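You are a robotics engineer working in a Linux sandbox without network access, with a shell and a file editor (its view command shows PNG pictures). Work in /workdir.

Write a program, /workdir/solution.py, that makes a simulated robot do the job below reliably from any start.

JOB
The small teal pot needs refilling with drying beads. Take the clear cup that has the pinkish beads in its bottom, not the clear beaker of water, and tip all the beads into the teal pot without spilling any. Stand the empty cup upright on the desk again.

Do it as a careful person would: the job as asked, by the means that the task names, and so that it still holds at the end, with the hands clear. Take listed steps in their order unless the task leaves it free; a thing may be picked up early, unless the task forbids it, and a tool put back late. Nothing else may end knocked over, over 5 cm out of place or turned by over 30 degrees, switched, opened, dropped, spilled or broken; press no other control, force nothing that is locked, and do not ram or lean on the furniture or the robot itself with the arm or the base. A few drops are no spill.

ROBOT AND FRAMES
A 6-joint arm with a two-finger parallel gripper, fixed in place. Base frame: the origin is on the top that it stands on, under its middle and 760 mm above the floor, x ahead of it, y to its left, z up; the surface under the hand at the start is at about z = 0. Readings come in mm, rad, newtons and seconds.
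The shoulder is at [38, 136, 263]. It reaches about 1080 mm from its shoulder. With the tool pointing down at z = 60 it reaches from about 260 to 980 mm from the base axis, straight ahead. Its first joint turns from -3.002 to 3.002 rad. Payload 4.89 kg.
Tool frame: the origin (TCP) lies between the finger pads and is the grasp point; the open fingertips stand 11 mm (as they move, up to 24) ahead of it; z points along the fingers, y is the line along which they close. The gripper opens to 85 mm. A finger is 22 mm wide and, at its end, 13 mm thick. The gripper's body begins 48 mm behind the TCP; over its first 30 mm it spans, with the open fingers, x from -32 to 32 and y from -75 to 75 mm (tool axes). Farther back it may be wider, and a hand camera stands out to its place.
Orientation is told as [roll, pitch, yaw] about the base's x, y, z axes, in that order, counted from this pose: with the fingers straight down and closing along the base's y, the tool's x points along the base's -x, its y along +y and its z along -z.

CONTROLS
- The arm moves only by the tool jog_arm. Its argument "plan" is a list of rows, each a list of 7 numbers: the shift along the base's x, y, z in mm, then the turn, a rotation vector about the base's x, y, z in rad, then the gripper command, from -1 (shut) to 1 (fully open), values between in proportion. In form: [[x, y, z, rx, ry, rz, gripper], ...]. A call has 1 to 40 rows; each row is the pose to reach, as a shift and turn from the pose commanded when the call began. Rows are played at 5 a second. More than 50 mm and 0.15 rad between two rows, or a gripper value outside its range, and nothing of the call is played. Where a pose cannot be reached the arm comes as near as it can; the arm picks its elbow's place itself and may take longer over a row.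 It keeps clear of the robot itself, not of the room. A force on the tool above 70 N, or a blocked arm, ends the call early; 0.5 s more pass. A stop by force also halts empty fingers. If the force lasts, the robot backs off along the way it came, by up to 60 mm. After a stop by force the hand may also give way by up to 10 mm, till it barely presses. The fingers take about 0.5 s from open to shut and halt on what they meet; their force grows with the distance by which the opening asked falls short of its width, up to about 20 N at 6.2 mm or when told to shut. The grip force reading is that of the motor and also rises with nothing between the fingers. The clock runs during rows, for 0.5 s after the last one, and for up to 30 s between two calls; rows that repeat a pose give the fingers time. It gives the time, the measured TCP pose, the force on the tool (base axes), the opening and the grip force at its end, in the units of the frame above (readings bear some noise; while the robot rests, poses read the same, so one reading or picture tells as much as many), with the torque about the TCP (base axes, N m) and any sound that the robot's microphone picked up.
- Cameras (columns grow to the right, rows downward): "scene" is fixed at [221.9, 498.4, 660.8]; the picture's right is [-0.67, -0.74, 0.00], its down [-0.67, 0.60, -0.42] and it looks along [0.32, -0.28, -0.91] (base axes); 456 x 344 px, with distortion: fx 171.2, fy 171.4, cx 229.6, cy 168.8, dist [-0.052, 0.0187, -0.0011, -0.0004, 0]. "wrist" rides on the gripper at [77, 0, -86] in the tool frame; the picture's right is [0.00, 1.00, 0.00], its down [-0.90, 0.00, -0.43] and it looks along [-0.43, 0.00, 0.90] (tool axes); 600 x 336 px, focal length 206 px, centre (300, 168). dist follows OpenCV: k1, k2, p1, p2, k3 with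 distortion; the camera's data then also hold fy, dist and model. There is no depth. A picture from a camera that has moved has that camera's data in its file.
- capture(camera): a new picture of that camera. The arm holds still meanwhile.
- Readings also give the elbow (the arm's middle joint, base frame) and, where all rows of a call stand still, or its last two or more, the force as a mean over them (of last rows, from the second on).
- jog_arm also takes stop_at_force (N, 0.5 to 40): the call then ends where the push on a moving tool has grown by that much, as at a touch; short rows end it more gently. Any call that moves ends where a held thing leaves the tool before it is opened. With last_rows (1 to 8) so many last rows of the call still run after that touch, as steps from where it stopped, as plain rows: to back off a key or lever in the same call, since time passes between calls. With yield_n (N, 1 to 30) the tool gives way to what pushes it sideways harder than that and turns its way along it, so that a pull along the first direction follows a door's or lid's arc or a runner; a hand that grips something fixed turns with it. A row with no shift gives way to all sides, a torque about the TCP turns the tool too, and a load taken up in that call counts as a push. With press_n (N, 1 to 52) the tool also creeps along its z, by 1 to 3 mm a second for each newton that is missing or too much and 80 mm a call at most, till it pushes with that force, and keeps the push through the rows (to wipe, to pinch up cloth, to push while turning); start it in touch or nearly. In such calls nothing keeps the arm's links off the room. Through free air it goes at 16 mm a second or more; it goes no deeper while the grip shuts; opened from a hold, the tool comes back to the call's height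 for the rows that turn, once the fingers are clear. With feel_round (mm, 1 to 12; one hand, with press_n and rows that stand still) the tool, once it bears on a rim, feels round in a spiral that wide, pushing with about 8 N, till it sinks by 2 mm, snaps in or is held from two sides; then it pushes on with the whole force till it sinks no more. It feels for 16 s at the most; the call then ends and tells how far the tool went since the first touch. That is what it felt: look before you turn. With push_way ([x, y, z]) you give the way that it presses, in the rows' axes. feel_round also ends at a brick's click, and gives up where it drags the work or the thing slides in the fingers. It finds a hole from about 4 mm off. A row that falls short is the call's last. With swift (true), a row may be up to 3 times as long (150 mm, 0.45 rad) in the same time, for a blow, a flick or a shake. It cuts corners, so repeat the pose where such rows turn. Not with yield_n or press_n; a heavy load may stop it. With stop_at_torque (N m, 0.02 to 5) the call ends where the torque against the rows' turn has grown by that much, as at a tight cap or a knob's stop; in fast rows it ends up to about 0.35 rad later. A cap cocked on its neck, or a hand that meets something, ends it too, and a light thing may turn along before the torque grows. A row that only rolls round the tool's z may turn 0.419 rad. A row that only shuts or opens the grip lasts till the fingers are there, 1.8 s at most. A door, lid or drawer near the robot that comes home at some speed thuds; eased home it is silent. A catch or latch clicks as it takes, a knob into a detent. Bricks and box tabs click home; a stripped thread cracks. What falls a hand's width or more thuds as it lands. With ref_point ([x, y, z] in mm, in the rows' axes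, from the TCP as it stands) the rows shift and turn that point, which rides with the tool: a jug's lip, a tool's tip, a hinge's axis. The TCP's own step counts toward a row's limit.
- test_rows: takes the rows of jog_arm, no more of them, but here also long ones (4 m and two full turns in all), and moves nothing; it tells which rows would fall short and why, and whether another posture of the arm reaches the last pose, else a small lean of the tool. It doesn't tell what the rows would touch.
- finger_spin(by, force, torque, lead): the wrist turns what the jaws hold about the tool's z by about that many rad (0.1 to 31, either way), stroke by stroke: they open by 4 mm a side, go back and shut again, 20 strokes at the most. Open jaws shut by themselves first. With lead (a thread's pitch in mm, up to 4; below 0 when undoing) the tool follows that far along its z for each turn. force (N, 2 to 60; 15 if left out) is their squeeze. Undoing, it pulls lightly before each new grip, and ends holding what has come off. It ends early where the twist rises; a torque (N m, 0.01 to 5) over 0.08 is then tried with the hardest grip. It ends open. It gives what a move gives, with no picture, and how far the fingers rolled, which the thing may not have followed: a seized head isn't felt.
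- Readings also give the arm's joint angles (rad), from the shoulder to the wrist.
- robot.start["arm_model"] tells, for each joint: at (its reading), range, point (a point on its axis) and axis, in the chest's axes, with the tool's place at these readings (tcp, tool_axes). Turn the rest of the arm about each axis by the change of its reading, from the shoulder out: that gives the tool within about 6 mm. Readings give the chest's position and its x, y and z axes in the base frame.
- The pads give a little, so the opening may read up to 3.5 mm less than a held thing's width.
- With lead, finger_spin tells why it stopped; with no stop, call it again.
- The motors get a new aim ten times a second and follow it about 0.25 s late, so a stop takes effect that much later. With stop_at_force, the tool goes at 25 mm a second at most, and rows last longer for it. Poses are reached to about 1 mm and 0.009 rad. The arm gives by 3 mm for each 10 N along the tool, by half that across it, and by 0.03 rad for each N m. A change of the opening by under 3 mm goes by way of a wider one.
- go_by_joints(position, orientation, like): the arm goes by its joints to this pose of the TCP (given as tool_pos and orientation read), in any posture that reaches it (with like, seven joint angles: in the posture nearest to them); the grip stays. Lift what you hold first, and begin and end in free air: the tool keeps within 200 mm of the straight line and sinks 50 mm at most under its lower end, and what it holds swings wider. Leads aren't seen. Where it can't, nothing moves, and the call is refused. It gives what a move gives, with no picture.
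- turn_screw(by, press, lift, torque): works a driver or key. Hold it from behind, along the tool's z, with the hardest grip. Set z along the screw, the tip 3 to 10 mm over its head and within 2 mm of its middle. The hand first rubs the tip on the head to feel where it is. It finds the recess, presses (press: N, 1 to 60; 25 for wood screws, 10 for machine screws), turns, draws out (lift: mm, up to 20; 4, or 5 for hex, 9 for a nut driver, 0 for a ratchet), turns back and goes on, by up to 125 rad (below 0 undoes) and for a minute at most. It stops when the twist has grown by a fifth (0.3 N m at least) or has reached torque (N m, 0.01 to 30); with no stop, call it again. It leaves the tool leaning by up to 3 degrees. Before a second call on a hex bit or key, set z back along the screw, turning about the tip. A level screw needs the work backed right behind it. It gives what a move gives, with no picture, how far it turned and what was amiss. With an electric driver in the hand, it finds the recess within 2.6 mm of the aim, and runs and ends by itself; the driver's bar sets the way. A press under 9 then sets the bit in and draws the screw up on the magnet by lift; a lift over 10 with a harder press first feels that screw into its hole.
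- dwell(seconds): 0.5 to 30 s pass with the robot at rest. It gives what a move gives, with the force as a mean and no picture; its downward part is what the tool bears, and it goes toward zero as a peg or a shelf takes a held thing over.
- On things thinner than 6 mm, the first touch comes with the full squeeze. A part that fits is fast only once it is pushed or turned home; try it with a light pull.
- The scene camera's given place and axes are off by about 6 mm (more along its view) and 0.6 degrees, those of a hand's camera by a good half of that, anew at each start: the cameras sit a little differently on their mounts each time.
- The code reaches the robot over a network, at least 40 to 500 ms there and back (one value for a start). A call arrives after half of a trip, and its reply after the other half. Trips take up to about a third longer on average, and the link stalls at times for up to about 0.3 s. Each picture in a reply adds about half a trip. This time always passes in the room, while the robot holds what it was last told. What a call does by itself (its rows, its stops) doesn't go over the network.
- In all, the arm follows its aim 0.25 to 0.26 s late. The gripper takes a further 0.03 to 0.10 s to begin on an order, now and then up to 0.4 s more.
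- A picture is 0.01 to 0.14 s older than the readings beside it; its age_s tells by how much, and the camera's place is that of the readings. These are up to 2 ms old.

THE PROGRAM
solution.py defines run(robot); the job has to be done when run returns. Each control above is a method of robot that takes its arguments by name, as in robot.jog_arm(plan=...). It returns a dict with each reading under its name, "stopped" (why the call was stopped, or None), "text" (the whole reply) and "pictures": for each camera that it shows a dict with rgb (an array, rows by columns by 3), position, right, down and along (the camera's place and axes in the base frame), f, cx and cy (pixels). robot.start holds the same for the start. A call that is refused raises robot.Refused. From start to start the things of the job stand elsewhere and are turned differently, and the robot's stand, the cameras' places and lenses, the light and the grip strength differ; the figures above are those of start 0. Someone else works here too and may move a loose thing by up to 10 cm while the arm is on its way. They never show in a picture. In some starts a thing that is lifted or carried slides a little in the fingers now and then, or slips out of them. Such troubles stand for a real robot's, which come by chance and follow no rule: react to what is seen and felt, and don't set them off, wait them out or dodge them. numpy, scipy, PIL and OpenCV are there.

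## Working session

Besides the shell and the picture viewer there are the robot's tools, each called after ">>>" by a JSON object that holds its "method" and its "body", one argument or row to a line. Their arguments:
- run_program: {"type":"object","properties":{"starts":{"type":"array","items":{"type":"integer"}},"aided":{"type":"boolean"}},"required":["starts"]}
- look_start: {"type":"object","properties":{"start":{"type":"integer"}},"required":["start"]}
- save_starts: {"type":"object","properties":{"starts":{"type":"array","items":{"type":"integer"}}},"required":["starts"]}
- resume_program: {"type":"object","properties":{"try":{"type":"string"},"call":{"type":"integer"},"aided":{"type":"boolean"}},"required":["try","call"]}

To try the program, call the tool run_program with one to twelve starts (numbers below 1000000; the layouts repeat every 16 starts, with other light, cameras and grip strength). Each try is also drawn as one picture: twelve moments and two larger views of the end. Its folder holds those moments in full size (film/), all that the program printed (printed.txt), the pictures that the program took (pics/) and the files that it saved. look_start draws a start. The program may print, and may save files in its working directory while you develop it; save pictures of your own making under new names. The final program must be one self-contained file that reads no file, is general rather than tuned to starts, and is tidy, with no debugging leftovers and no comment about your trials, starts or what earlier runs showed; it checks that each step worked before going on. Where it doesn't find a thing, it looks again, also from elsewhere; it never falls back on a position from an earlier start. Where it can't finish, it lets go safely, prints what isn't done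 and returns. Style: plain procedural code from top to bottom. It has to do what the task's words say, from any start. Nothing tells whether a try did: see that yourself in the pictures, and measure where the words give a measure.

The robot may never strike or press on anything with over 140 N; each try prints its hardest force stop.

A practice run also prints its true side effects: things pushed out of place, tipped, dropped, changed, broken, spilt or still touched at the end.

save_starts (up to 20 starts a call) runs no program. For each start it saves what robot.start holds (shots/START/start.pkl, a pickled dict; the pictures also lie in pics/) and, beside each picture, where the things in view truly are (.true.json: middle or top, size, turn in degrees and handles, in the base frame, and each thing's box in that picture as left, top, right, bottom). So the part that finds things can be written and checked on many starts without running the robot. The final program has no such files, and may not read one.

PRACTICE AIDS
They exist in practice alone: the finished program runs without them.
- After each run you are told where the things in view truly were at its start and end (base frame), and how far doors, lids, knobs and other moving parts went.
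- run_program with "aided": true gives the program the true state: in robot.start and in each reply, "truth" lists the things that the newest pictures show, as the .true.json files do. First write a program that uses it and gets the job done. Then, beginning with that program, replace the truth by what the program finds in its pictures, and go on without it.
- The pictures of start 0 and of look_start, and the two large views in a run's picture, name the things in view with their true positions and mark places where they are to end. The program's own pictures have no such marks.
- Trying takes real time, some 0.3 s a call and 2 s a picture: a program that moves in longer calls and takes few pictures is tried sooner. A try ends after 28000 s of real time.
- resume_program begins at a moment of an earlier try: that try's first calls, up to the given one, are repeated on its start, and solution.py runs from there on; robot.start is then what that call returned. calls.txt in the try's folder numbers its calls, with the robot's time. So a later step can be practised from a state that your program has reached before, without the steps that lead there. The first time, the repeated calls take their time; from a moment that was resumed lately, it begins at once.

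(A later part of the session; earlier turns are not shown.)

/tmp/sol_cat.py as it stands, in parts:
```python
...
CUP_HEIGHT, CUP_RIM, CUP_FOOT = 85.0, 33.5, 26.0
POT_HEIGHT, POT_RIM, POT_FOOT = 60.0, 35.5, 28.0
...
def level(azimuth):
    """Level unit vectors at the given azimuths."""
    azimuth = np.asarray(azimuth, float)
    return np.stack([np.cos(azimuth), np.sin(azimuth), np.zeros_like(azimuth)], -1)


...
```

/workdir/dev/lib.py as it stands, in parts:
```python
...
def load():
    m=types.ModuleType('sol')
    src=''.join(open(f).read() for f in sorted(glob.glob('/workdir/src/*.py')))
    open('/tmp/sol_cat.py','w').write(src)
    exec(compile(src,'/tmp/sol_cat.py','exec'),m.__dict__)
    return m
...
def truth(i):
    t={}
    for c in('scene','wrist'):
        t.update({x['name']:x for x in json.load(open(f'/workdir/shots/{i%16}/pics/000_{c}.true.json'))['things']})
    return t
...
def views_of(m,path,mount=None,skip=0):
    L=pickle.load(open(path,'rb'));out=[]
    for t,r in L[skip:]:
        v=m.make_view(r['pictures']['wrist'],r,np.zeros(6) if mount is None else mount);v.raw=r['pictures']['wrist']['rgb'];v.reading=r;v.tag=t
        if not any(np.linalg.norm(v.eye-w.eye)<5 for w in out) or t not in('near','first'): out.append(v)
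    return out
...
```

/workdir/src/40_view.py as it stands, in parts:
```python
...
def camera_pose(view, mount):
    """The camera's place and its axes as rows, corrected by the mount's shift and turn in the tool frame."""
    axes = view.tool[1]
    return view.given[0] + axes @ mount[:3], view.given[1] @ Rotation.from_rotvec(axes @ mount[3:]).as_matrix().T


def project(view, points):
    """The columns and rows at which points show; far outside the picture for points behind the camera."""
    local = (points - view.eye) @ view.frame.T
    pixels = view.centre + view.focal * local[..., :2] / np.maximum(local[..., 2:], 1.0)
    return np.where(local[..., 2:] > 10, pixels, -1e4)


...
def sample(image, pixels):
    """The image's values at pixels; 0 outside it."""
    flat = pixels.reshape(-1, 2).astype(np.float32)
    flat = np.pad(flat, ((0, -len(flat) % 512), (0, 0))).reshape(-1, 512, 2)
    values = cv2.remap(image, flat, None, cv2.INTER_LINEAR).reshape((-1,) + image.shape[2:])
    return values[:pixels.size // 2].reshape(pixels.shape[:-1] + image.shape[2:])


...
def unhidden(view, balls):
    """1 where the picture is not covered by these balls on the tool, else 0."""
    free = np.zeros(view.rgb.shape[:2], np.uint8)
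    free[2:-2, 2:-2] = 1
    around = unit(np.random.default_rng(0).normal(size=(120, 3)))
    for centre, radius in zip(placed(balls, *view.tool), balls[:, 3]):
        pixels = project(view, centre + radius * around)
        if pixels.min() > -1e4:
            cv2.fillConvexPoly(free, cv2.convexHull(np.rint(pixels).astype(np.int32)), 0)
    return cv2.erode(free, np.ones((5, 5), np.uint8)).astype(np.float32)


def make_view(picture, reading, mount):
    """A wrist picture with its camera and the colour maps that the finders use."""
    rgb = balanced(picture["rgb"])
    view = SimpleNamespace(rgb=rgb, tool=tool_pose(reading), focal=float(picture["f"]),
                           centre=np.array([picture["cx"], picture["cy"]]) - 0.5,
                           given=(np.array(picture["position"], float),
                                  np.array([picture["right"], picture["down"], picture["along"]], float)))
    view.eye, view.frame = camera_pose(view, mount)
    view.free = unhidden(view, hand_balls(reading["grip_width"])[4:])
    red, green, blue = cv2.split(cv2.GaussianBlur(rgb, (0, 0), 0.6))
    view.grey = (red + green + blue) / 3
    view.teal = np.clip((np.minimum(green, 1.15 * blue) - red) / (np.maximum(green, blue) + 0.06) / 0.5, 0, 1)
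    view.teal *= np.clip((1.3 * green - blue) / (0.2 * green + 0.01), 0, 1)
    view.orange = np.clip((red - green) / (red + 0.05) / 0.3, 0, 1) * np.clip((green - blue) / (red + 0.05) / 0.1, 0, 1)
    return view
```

View /workdir/dev/a.png

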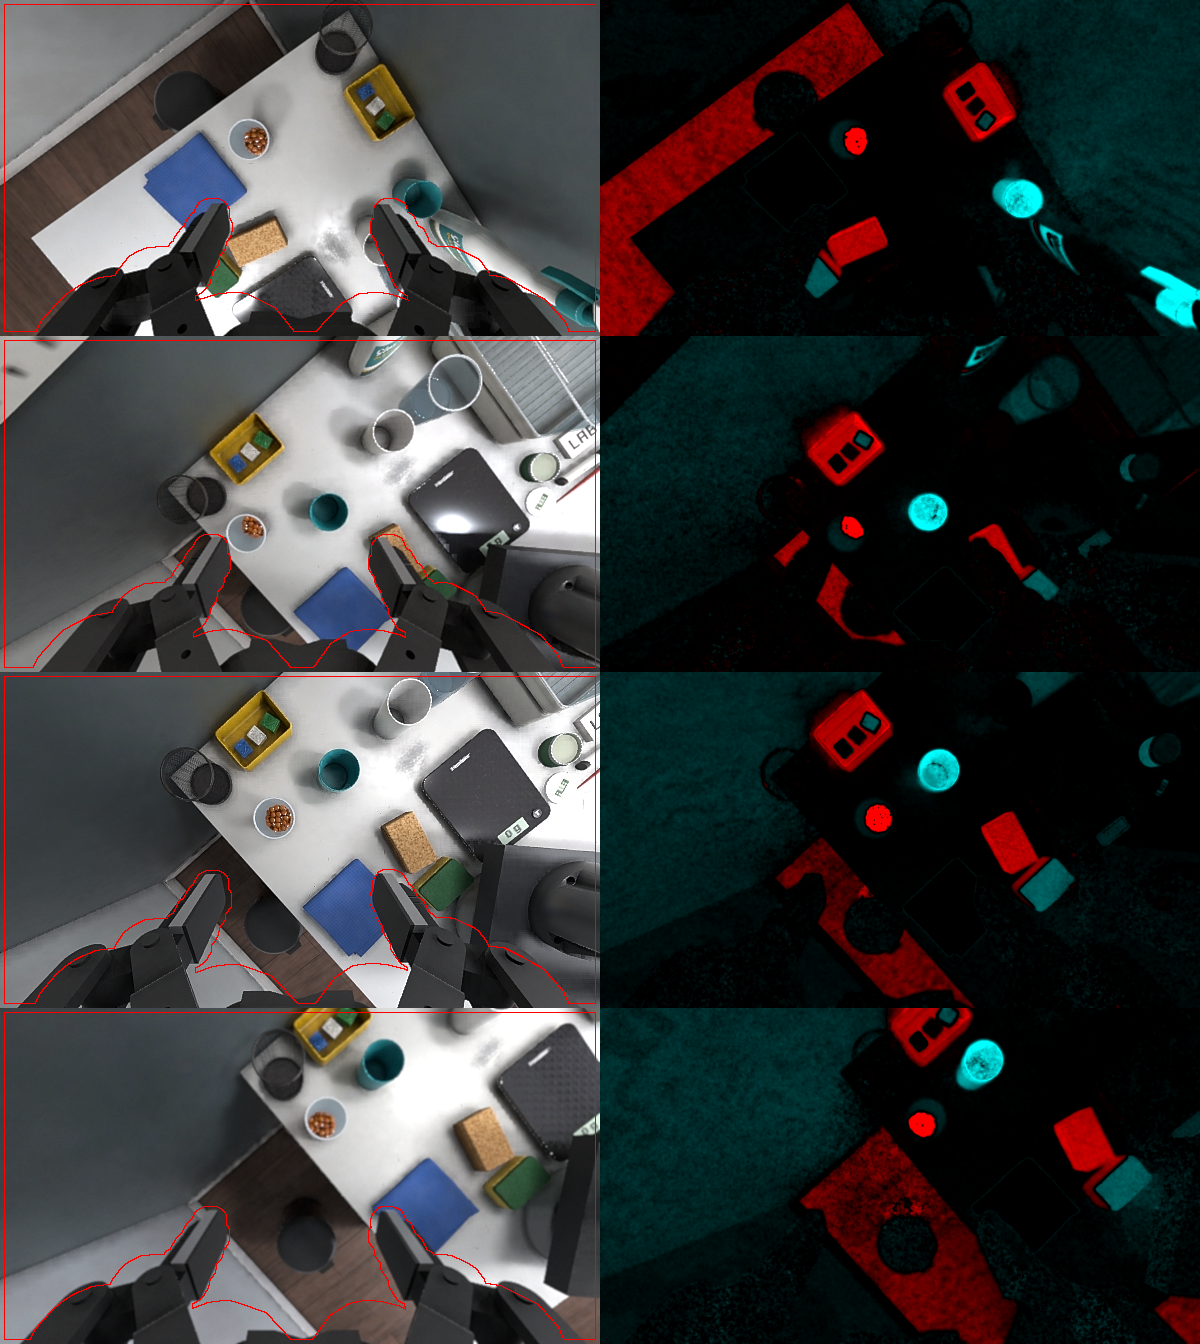

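```bash
cd /workdir; python3 - <<'E'
s=open('src/40_view.py').read()
s=s.replace("free[2:-2, 2:-2] = 1","free[2:-38, 2:-2] = 1           # the palm fills the lowest rows")
s=s.replace("pixels = project(view, centre + radius * around)","pixels = project(view, centre + 1.1 * radius * around)")
s=s.replace("view.orange = np.clip((red - green) / (red + 0.05) / 0.3, 0, 1) * np.clip((green - blue) / (red + 0.05) / 0.1, 0, 1)",
"view.orange = np.clip(((red - green) / (red + 0.08) - 0.15) / 0.2, 0, 1)\n    view.orange *= np.clip((green - blue) / (red + 0.08) / 0.1, 0, 1)")
open('src/40_view.py','w').write(s)
E
cat > src/45_find.py <<'E'

# ---------------------------------------------------------------- finding the cup and the pot

AROUND = level(np.arange(60) * np.pi / 30)
RIM_LINE = 32.3         # the radius of the middle of the cup's white rim
BEAD_TOP, BEAD_RADIUS = 16.0, 19.0


def edge_width(view, point, least):
    """How far beside an edge to sample, in mm."""
    return max(least, 1.7 * np.linalg.norm(point - view.eye) / view.focal)


def seen_mean(values, free):
    """The mean over the unhidden samples, shrunk where fewer than two thirds are."""
    return (values * free).sum(-1) / np.maximum(free.sum(-1), free.shape[-1] * 2 / 3)


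def rim_score(view, centres, spokes=AROUND):
    """How well a bright ring of the cup's size shows about these rim centres: 1 at best."""
    width = edge_width(view, centres.reshape(-1, 3).mean(0), 2.6)
    inner, ring, outer = (project(view, centres[..., None, :] + (RIM_LINE + k * width) * spokes) for k in (-1, 0, 1))
    bright = sample(view.grey, ring)
    steps = [(bright - side) / (bright + side + 0.05) for side in (sample(view.grey, inner), sample(view.grey, outer))]
    return seen_mean(0.65 * np.tanh(steps[0] / 0.07) + 0.35 * np.tanh(steps[1] / 0.07), sample(view.free, ring))


def pot_score(view, centres):
    """How well the teal outline of a pot shows about these rim centres: 1 at best."""
    width = edge_width(view, centres.reshape(-1, 3).mean(0), 2.0)
    shrink = 1 - POT_HEIGHT / view.eye[2]
    towards_foot = ((1 - shrink) * (view.eye - centres) * [1, 1, 0])[..., None, :]
    on_foot = (towards_foot * AROUND).sum(-1, keepdims=True) + shrink * POT_FOOT > POT_RIM
    outline = centres[..., None, :] + np.where(on_foot, towards_foot + shrink * POT_FOOT * AROUND, POT_RIM * AROUND)
    inner, outer = (project(view, outline + k * width * AROUND) for k in (-1, 1))
    return seen_mean(sample(view.teal, inner) - sample(view.teal, outer),
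                     sample(view.free, inner) * sample(view.free, outer))


VESSELS = {"cup": (rim_score, CUP_HEIGHT), "pot": (pot_score, POT_HEIGHT)}


def locate(view, name, guess, span):
    """The vessel's place within span of the guess as this view shows it, and how well it shows."""
    score, height = VESSELS[name]
    best = np.r_[guess[:2], height]
    coarse = edge_width(view, best, 2.5) * 0.6
    for reach, step in ((span, coarse), (coarse, 0.3)):
        offsets = np.arange(-int(reach / step), int(reach / step) + 1) * step
        centres = best + np.stack(np.meshgrid(offsets, offsets, [0.0]), -1).reshape(-1, 3)
        scores = score(view, centres)
        best = centres[np.argmax(scores)]
    return best[:2], float(scores.max())


def shown_share(view, name, place):
    """The part of the vessel's rim that the view shows."""
    return float(sample(view.free, project(view, np.r_[place[:2], VESSELS[name][1]] + POT_RIM * AROUND)).mean())


def calibrate(views, places):
    """Correct the camera's mount so that all views agree on the vessels; give the mount and the vessels' places."""
    names = list(places)
    sightings = []
    for view in views:
        for index, name in enumerate(names):
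            if shown_share(view, name, places[name]) > 0.85:
                place, score = locate(view, name, places[name], 11.0)
                if score > 0.4:
                    sightings.append((view, index, project(view, np.r_[place, VESSELS[name][1]])))

    def misfit(unknowns):
        errors = [unknowns[:3] / 6.0, unknowns[3:6] / 0.01]
        for view, index, pixel in sightings:
            view.eye, view.frame = camera_pose(view, unknowns[:6])
            point = np.r_[unknowns[6 + 2 * index:8 + 2 * index], VESSELS[names[index]][1]]
            errors.append((project(view, point) - pixel) / 0.6)
        return np.concatenate(errors)

    first = np.r_[np.zeros(6), np.concatenate([places[name][:2] for name in names])]
    scale = np.r_[1, 1, 1, 0.003, 0.003, 0.003, np.ones(2 * len(names))]
    fit = optimize.least_squares(misfit, first, loss="cauchy", x_scale=scale).x
    for view in views:
        view.eye, view.frame = camera_pose(view, fit[:6])
    return fit[:6], {name: fit[6 + 2 * index:8 + 2 * index] for index, name in enumerate(names)}

E
cat > dev/t9.py <<'E'
from lib import *
m=load()
for i in (13,8,3,6,14,10):
    V=views_of(m,f'../runs/009_start{i}/log.pkl');t=truth(i)
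    P={'cup':np.array(t['desiccant cup']['centre'][:2]),'pot':np.array(t['desiccant pot']['centre'][:2])}
    mount,Q=m.calibrate(V,P)
    print(i,mount[:3],np.degrees(mount[3:]).round(2).tolist(),Q['cup']-P['cup'],Q['pot']-P['pot'])
    for n in P:
        s=''
        for v in V:
            if m.shown_share(v,n,P[n])>.85:
                p,sc=m.locate(v,n,P[n],11);s+=f' {np.linalg.norm(p-Q[n]):.1f}({sc:.2f})'
        print('   ',n,s)
E
cd dev; python3 t9.py
```

```text
13 [0.8 0.1 0.1] [0.17, 0.09, -0.35] [-0.1  1. ] [0.7 1.2]
    cup  1.9(0.95) 0.9(0.94) 0.2(0.93) 0.2(0.74) 0.2(0.57) 0.9(0.80) 0.4(0.77)
    pot  1.1(0.68) 1.1(0.74) 0.5(0.76) 1.0(0.76) 0.6(0.72) 0.4(0.67) 1.3(0.68) 0.8(0.73) 0.7(0.82)
8 [ 3.4 -0.7 -3. ] [-0.1, -0.39, 0.03] [ 0.7 -0.4] [0.4 0.2]
    cup  0.4(0.81) 0.1(0.77) 0.1(0.61) 0.3(0.81) 0.2(0.88) 1.0(0.98)
    pot  0.5(0.73) 0.2(0.82) 0.2(0.82) 0.2(0.78) 0.2(0.75) 0.5(0.81) 0.8(0.74)
3 [-2.8  1.   3.1] [-0.09, 0.06, 0.2] [ 0.8 -0.9] [ 0.  -0.3]
    cup  0.6(0.73) 0.2(0.79) 0.7(0.59) 0.3(0.75) 0.5(0.81) 0.9(0.90) 0.4(0.98) 0.1(0.97) 0.6(0.96) 0.4(0.94)
    pot  0.4(0.68) 0.7(0.69) 0.5(0.74) 0.6(0.77) 0.0(0.83) 0.3(0.81) 0.6(0.79) 0.0(0.85) 0.9(0.83)
6 [-1.2 -0.3  4.2] [0.01, -0.11, 0.01] [ 0.2 -0.8] [ 0.3 -0.1]
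    cup  1.0(0.74) 0.8(0.60) 0.5(0.66) 0.2(0.77) 0.2(0.95) 0.2(0.92) 0.4(0.90)
    pot  1.0(0.66) 0.9(0.67) 0.6(0.71) 0.3(0.70) 0.4(0.79) 0.4(0.73) 1.5(0.75) 0.4(0.66) 0.4(0.71)
14 [ 1.   2.2 -1.7] [-0.09, -0.04, 0.07] [-0.4 -1.2] [0.2 0.6]
    cup  0.4(0.62) 0.2(0.59) 0.3(0.49) 0.2(0.54) 0.2(0.63) 0.5(0.85) 0.5(0.87) 0.2(0.75) 0.2(0.53) 1.1(0.67)
    pot  0.8(0.57) 1.2(0.58) 0.9(0.67) 0.4(0.68) 0.3(0.75) 0.4(0.71) 1.3(0.74) 0.3(0.71) 1.4(0.67) 0.8(0.67) 0.8(0.66) 2.3(0.69)
10 [ 2.6 -1.6 -3.4] [-0.13, -0.04, 0.26] [0.3 0.8] [1.  1.4]
    cup  0.3(0.98) 0.1(0.99) 0.5(0.99) 0.4(0.99) 0.3(0.99) 0.5(0.99)
    pot  0.3(0.68) 0.5(0.69) 0.5(0.72) 0.2(0.69) 0.4(0.65) 1.0(0.64) 1.1(0.66) 0.3(0.74)
```

```bash
cd /workdir; ls; ls src dev runs; wc -l src/*.py dev/*.py; nproc; free -g
```

```text
dev
pics
runs
shots
solution.py
src
start0
dev:
a.png
k0.py
lib.py
ov.py
sc.png
t1.py
t2.py
t3.py
t4.py
t5.py
t6.py
t7.py
t8.py
t9.py
tri.py
wr.png
x1.py
x2.py
x3.py
x4.py
xlib.py

runs:
002_start1
003_start0
004_start8
005_start8
006_start8
007_start10
007_start13
008_start10
009_start10
009_start13
009_start14
009_start3
009_start6
009_start8

src:
00_head.py
10_arm.py
20_room.py
30_plan.py
40_view.py
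45_find.py
60_move.py
70_look.py
   32 src/00_head.py
  101 src/10_arm.py
  134 src/20_room.py
  118 src/30_plan.py
   85 src/40_view.py
   86 src/45_find.py
   64 src/60_move.py
   15 src/70_look.py
   17 dev/k0.py
   48 dev/lib.py
   13 dev/ov.py
   26 dev/t1.py
   15 dev/t2.py
   18 dev/t3.py
   14 dev/t4.py
    4 dev/t5.py
    9 dev/t6.py
   12 dev/t7.py
    7 dev/t8.py
   13 dev/t9.py
   32 dev/tri.py
   30 dev/x1.py
   39 dev/x2.py
   32 dev/x3.py
    9 dev/x4.py
   40 dev/xlib.py
 1013 total
2
               total        used        free      shared  buff/cache   available
Mem:               3           0           3           0           0           3
Swap:              0           0           0
```

```bash
cd /workdir; cat src/00_head.py src/10_arm.py src/20_room.py
```

```text
"""Tip the drying beads from the clear cup into the teal pot and stand the cup on the desk again.

Lengths are in mm and angles in rad, in the base frame unless said otherwise. A pose is a pair (place, axes),
the axes being the columns of a rotation matrix.
"""
from types import SimpleNamespace

import cv2
import numpy as np
from scipy import ndimage, optimize
from scipy.spatial.transform import Rotation

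# The vessels.
CUP_HEIGHT, CUP_RIM, CUP_FOOT = 85.0, 33.5, 26.0
POT_HEIGHT, POT_RIM, POT_FOOT = 60.0, 35.5, 28.0

# The arm: its first axis at shoulder height, its links, and the ranges of its six joints.
SHOULDER = np.array([60.0, 0.0, 263.0])
UPPER_ARM, FOREARM, SIDE_STEP, WRIST_STEP, HAND = 425.0, 392.0, 134.0, 100.0, 242.0
JOINT_LOW = np.array([-2.967, -1.658, 0.035, -1.152, 0.0, -3.054])
JOINT_HIGH = np.array([2.967, 1.955, 2.862, 4.765, np.pi, 3.054])
JOINT_RESERVE = np.array([0.1, 0.1, 0.08, 0.1, 0.25, 0.06])
MAST, MAST_REACH = np.array([-72.0, -168.0]), 112.0      # the elbow stays this far from the robot's mast
FINGERS_DOWN = np.diag([-1.0, 1.0, -1.0])
CAMERA_IN_TOOL = np.array([77.0, 0.0, -86.0])
OPEN, SHUT = 1.0, -1.0
UP = np.array([0.0, 0.0, 1.0])


class GiveUp(Exception):
    """The job cannot be finished."""


# ---------------------------------------------------------------- the arm's geometry

def level(azimuth):
    """Level unit vectors at the given azimuths."""
    azimuth = np.asarray(azimuth, float)
    return np.stack([np.cos(azimuth), np.sin(azimuth), np.zeros_like(azimuth)], -1)


def turn(axis, angle):
    """Rotation matrices about unit axes; the arguments broadcast."""
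    vector = np.asarray(axis, float) * np.asarray(angle, float)[..., None]
    return Rotation.from_rotvec(vector.reshape(-1, 3)).as_matrix().reshape(vector.shape + (3,))


def unit(vector):
    return vector / np.linalg.norm(vector, axis=-1, keepdims=True)


def azimuth_of(point):
    """The direction in which a point lies from the arm's first axis."""
    return np.arctan2(point[1] - SHOULDER[1], point[0] - SHOULDER[0])


def joints_for(place, axes):
    """Joint angles for tool poses, with the elbow up; NaN where a pose is out of reach or near a joint's end."""
    wrist = place - HAND * axes[..., 2] - SHOULDER
    distance = np.hypot(wrist[..., 0], wrist[..., 1])
    with np.errstate(invalid="ignore", divide="ignore"):
        q1 = np.arctan2(wrist[..., 1], wrist[..., 0]) - np.arcsin(SIDE_STEP / distance)
        q1 = (q1 + np.pi) % (2 * np.pi) - np.pi
        outward = np.einsum("...i,...ij->...j", level(q1), axes)
        sideways = np.einsum("...i,...ij->...j", level(q1 + np.pi / 2), axes)
        q5 = np.arccos(np.clip(sideways[..., 2], -1, 1))
        q6 = np.arctan2(sideways[..., 0], sideways[..., 1])
        pitch = np.arctan2(-outward[..., 2], -axes[..., 2, 2])
        reach = np.sqrt(distance ** 2 - SIDE_STEP ** 2) - WRIST_STEP * np.cos(pitch)
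        rise = wrist[..., 2] + WRIST_STEP * np.sin(pitch)
        q3 = np.arccos((reach ** 2 + rise ** 2 - UPPER_ARM ** 2 - FOREARM ** 2) / (2 * UPPER_ARM * FOREARM))
        q2 = np.arctan2(reach, rise) - np.arctan2(FOREARM * np.sin(q3), UPPER_ARM + FOREARM * np.cos(q3))
        q4 = (q2 + q3 - pitch + 1.34) % (2 * np.pi) - 1.34
    joints = np.stack([q1, q2, q3, q4, q5, q6], -1)
    usable = ((joints > JOINT_LOW + JOINT_RESERVE) & (joints < JOINT_HIGH - JOINT_RESERVE)).all(-1)
    return np.where(usable[..., None], joints, np.nan)


def chain(joints):
    """The tool's poses for rows of joint angles, and the arm's links as (start, end, radius)."""
    q1, q2, q3, q4, q5, q6 = (joints[..., i, None] for i in range(6))
    outward, sideways = level(q1[..., 0]), level(q1[..., 0] + np.pi / 2)
    pitch = q2 + q3 - q4
    elbow = SHOULDER + UPPER_ARM * (np.sin(q2) * outward + np.cos(q2) * UP)
    forearm_end = elbow + FOREARM * (np.sin(q2 + q3) * outward + np.cos(q2 + q3) * UP)
    step = np.cos(pitch) * outward - np.sin(pitch) * UP
    bend = forearm_end + SIDE_STEP * sideways
    wrist = bend + WRIST_STEP * step
    z = np.cos(q5) * sideways - np.sin(q5) * (np.sin(pitch) * outward + np.cos(pitch) * UP)
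    x = -np.cos(q6) * step + np.sin(q6) * np.cross(step, z)
    links = [(SHOULDER + 138 * sideways, elbow + 138 * sideways, 55.0),
             (elbow + 10 * sideways, elbow + 147 * sideways, 58.0),
             (elbow + 7 * sideways, forearm_end + 7 * sideways, 44.0),
             (forearm_end - 10 * sideways, bend, 45.0),
             (bend - 15 * step, wrist, 45.0),
             (wrist - 15 * z, wrist + 100 * z, 44.0)]
    return wrist + HAND * z, np.stack([x, np.cross(z, x), z], -1), links


def hand_balls(opening):
    """Balls (x, y, z, radius) in the tool frame that cover the gripper and its camera."""
    ahead = min(13.0, 0.33 * (85.0 - opening))
    half = opening / 2
    balls = [(82, 0, -96, 23), (62, 0, -106, 13), (45, 0, -116, 13), (0, 0, -120, 42)]
    for side in (-1, 1):
        balls += [(x, side * (half + 6.5), z + ahead, 7.5) for x in (-5, 5) for z in (5, -5, -15, -24)]
        balls += [(x, side * y, z, r) for x in (-6, 6) for y, z, r in
                  ((half + 13, ahead - 35, 11), (half + 19, ahead - 50, 13), (half / 2 + 38, -66, 15), (52, -86, 16))]
        balls += [(x, side * 19, -70, 22) for x in (-11, 11)] + [(0, side * 14, -90, 37)]
        balls += [(-46, side * 9, z, 16) for z in (-93, -113)]
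    return np.array(balls, float)


def cup_balls(hold):
    """Balls in the tool frame that cover the cup, whose foot's pose in that frame is hold."""
    around = level(np.arange(16) * np.pi / 8)
    rings = [(CUP_FOOT + (CUP_RIM - CUP_FOOT) * z / CUP_HEIGHT - 3.0) * around + z * UP for z in (3, 29, 56, 82)]
    centres = hold[0] + np.concatenate(rings) @ hold[1].T
    return np.column_stack([centres, np.full(len(centres), 3.5)])


def placed(balls, place, axes):
    """The centres of balls that ride with the tool, for rows of tool poses."""
    return place[..., None, :] + balls[:, :3] @ np.swapaxes(axes, -1, -2)


def link_balls(links):
    """Centres and radii of balls strung along the links."""
    counts = (7, 3, 9, 4, 3, 4)
    centres = [a[..., None, :] + np.linspace(0, 1, n)[:, None] * (b - a)[..., None, :]
               for (a, b, _), n in zip(links, counts)]
    return np.concatenate(centres, -2), np.repeat([link[2] for link in links], counts)


# ---------------------------------------------------------------- room to move

CELL = 5.0
FIELD_HEIGHT = 360.0
TALLEST_THING = 285.0
AMPLE = 35.0            # more clearance than this is of no further use
LEAST = 5.0             # no move is made with less
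# Things on a wall, kept clear of unseen: (how far they stand out, the height above which they do).
WALL_THINGS = ((45.0, 290.0), (100.0, 435.0), (200.0, 575.0), (280.0, 640.0), (420.0, 700.0))


def corner_gap(a, b):
    """The distance from the region in which both a and b are negative."""
    return np.hypot(np.maximum(a, 0), np.maximum(b, 0)) + np.minimum(np.maximum(a, b), 0)


def vessel_gap(points, centre, foot, rim, height):
    radius = foot + (rim - foot) * np.clip(points[..., 2] / height, 0, 1)
    return corner_gap(np.hypot(points[..., 0] - centre[0], points[..., 1] - centre[1]) - radius,
                      points[..., 2] - height)


def distance_field(heights):
    """The distance of each cell of space from the things of a height map."""
    z = np.arange(0, FIELD_HEIGHT, CELL)
    return ndimage.distance_transform_edt(z > heights[..., None], sampling=CELL).astype(np.float32)


def room_gap(room, points):
    """The distance of points from the desk, what stands on it, and the wall. Unmapped places count as full."""
    z = points[..., 2]
    gap = z - TALLEST_THING
    if room.field is not None:
        cell = np.rint((points - room.corner) / CELL).astype(int)
        inside = np.clip(cell, 0, np.array(room.field.shape) - 1)
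        mapped = (cell == inside)[..., :2].all(-1)
        seen = room.field[inside[..., 0], inside[..., 1], inside[..., 2]] + np.maximum(z - FIELD_HEIGHT, 0)
        gap = np.where(mapped, np.maximum(seen, gap), gap)
    for normal, offset in room.walls:
        depth = offset - points @ normal
        gap = np.minimum(gap, depth)
        for stand_out, above in WALL_THINGS:
            gap = np.minimum(gap, corner_gap(depth - stand_out, above - z))
    return gap


def stand_gap(points):
    """The distance from the robot's own plate and first joint."""
    x, y, z = points[..., 0], points[..., 1], points[..., 2]
    plate = corner_gap(corner_gap(x - 170, np.abs(y + 55) - 170), z - 105)
    return np.minimum(plate, corner_gap(np.hypot(x - SHOULDER[0], y) - 85, z - 335))


def clearance(room, joints, balls, near_pot=0.0, near_cup=0.0):
    """The least clearance of the arm and the balls on its tool, for rows of joint angles; -inf if out of reach.

    The pot and the cup, whose places are known closely, count as near_pot and near_cup farther off.
    """
    result = np.full(joints.shape[:-1], -np.inf)
    reached = ~np.isnan(joints[..., 0])
    values = []
    for part in np.array_split(joints[reached], 1 + reached.sum() // 4000):
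        place, axes, links = chain(part)
        arm, arm_radii = link_balls(links)
        hand = placed(balls, place, axes)
        points, radii = np.concatenate([arm[:, 10:], hand], 1), np.r_[arm_radii[10:], balls[:, 3]]
        gap = np.minimum(room_gap(room, points), stand_gap(points))
        if room.pot is not None:
            gap = np.minimum(gap, vessel_gap(points, room.pot, POT_FOOT, POT_RIM, POT_HEIGHT) + near_pot)
        if room.cup is not None:
            gap = np.minimum(gap, vessel_gap(points, room.cup, CUP_FOOT, CUP_RIM, CUP_HEIGHT) + near_cup)
        upper = room_gap(room, arm[:, 4:10]) - arm_radii[4:10] + 15
        ends = np.concatenate([hand[:, :1], place[:, None], arm[:, -2:]], 1)
        own = np.linalg.norm(ends[:, :, None] - arm[:, None, :19], axis=-1) - arm_radii[:19]
        own = own.min(-1) - np.array([25, 75, 40, 40]) + 15
        mast = np.linalg.norm(arm[:, 4:10, :2] - MAST, axis=-1) - MAST_REACH + 20
        values.append(np.minimum.reduce([part.min(-1) for part in (gap - radii, upper, own, mast)]))
    result[reached] = np.concatenate(values)
    return result


def strain(joints):
    """A cost for joints near their ends and a wrist near its straight pose."""
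    spare = np.minimum(joints - JOINT_LOW, JOINT_HIGH - joints) - JOINT_RESERVE
    return np.nan_to_num(np.maximum(0, 1 - spare / 0.2).sum(-1), nan=9.0)


def joint_path(vias):
    """Closely spaced joint angles along straight lines through the vias."""
    pieces = [vias[0][None]]
    for a, b in zip(vias, vias[1:]):
        count = int(np.max(np.abs(b - a) * [750, 750, 600, 350, 320, 100]) / 12) + 1
        pieces.append(np.linspace(a, b, count + 1)[1:])
    return np.concatenate(pieces)


def find_route(room, start, goal, balls, hold=None):
    """A clear joint path from start to goal, or None. A held cup leans no more than it does at the ends."""
    ends = np.array([start, goal])
    place, axes, _ = chain(ends)
    least = min(LEAST + 5, clearance(room, ends, balls).min() - 2)
    most_lean = np.pi if hold is None else max(0.5, np.arccos(np.clip((axes @ hold[1])[:, 2, 2].min(), -1, 1)) + 0.1)

    def cost(vias):
        if np.isnan(vias).any():
            return np.inf
        path = joint_path([start, *vias, goal])
        gaps = clearance(room, path, balls)
        lean = 0.0 if hold is None else np.arccos(np.clip((chain(path)[1] @ hold[1])[:, 2, 2], -1, 1))
        if gaps.min() < least or np.max(lean) > most_lean:
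            return np.inf
        return len(path) + (np.maximum(0, AMPLE + 10 - gaps) ** 2).sum() / 40 + np.sum(lean)

    inward = -level([azimuth_of(point) for point in place])
    options = [np.zeros((0, 6))]
    for height in (0, 170, 230, 290, 350):
        for pull in (0, 80, 180):
            raised = place + pull * inward + np.maximum(height - place[:, 2:], 30) * UP
            vias = joints_for(raised, axes)
            options += [vias, vias[:1], vias[1:]]
    costs = [cost(vias) for vias in options]
    best, lowest = options[int(np.argmin(costs))], min(costs)
    chance = np.random.default_rng(0)
    for _ in range(0 if np.isfinite(lowest) else 300):
        share = np.sort(chance.random((chance.integers(1, 4), 1)), 0)
        at, facing, _ = chain(start + share * (goal - start))
        at = at + chance.normal(0, 80, at.shape) + 70 * UP
        vias = joints_for(at, turn(unit(chance.normal(size=at.shape)), chance.normal(0, 0.4, len(at))) @ facing)
        value = cost(vias)
        if value < lowest:
            best, lowest = vias, value
    return joint_path([start, *best, goal]) if np.isfinite(lowest) else None
```

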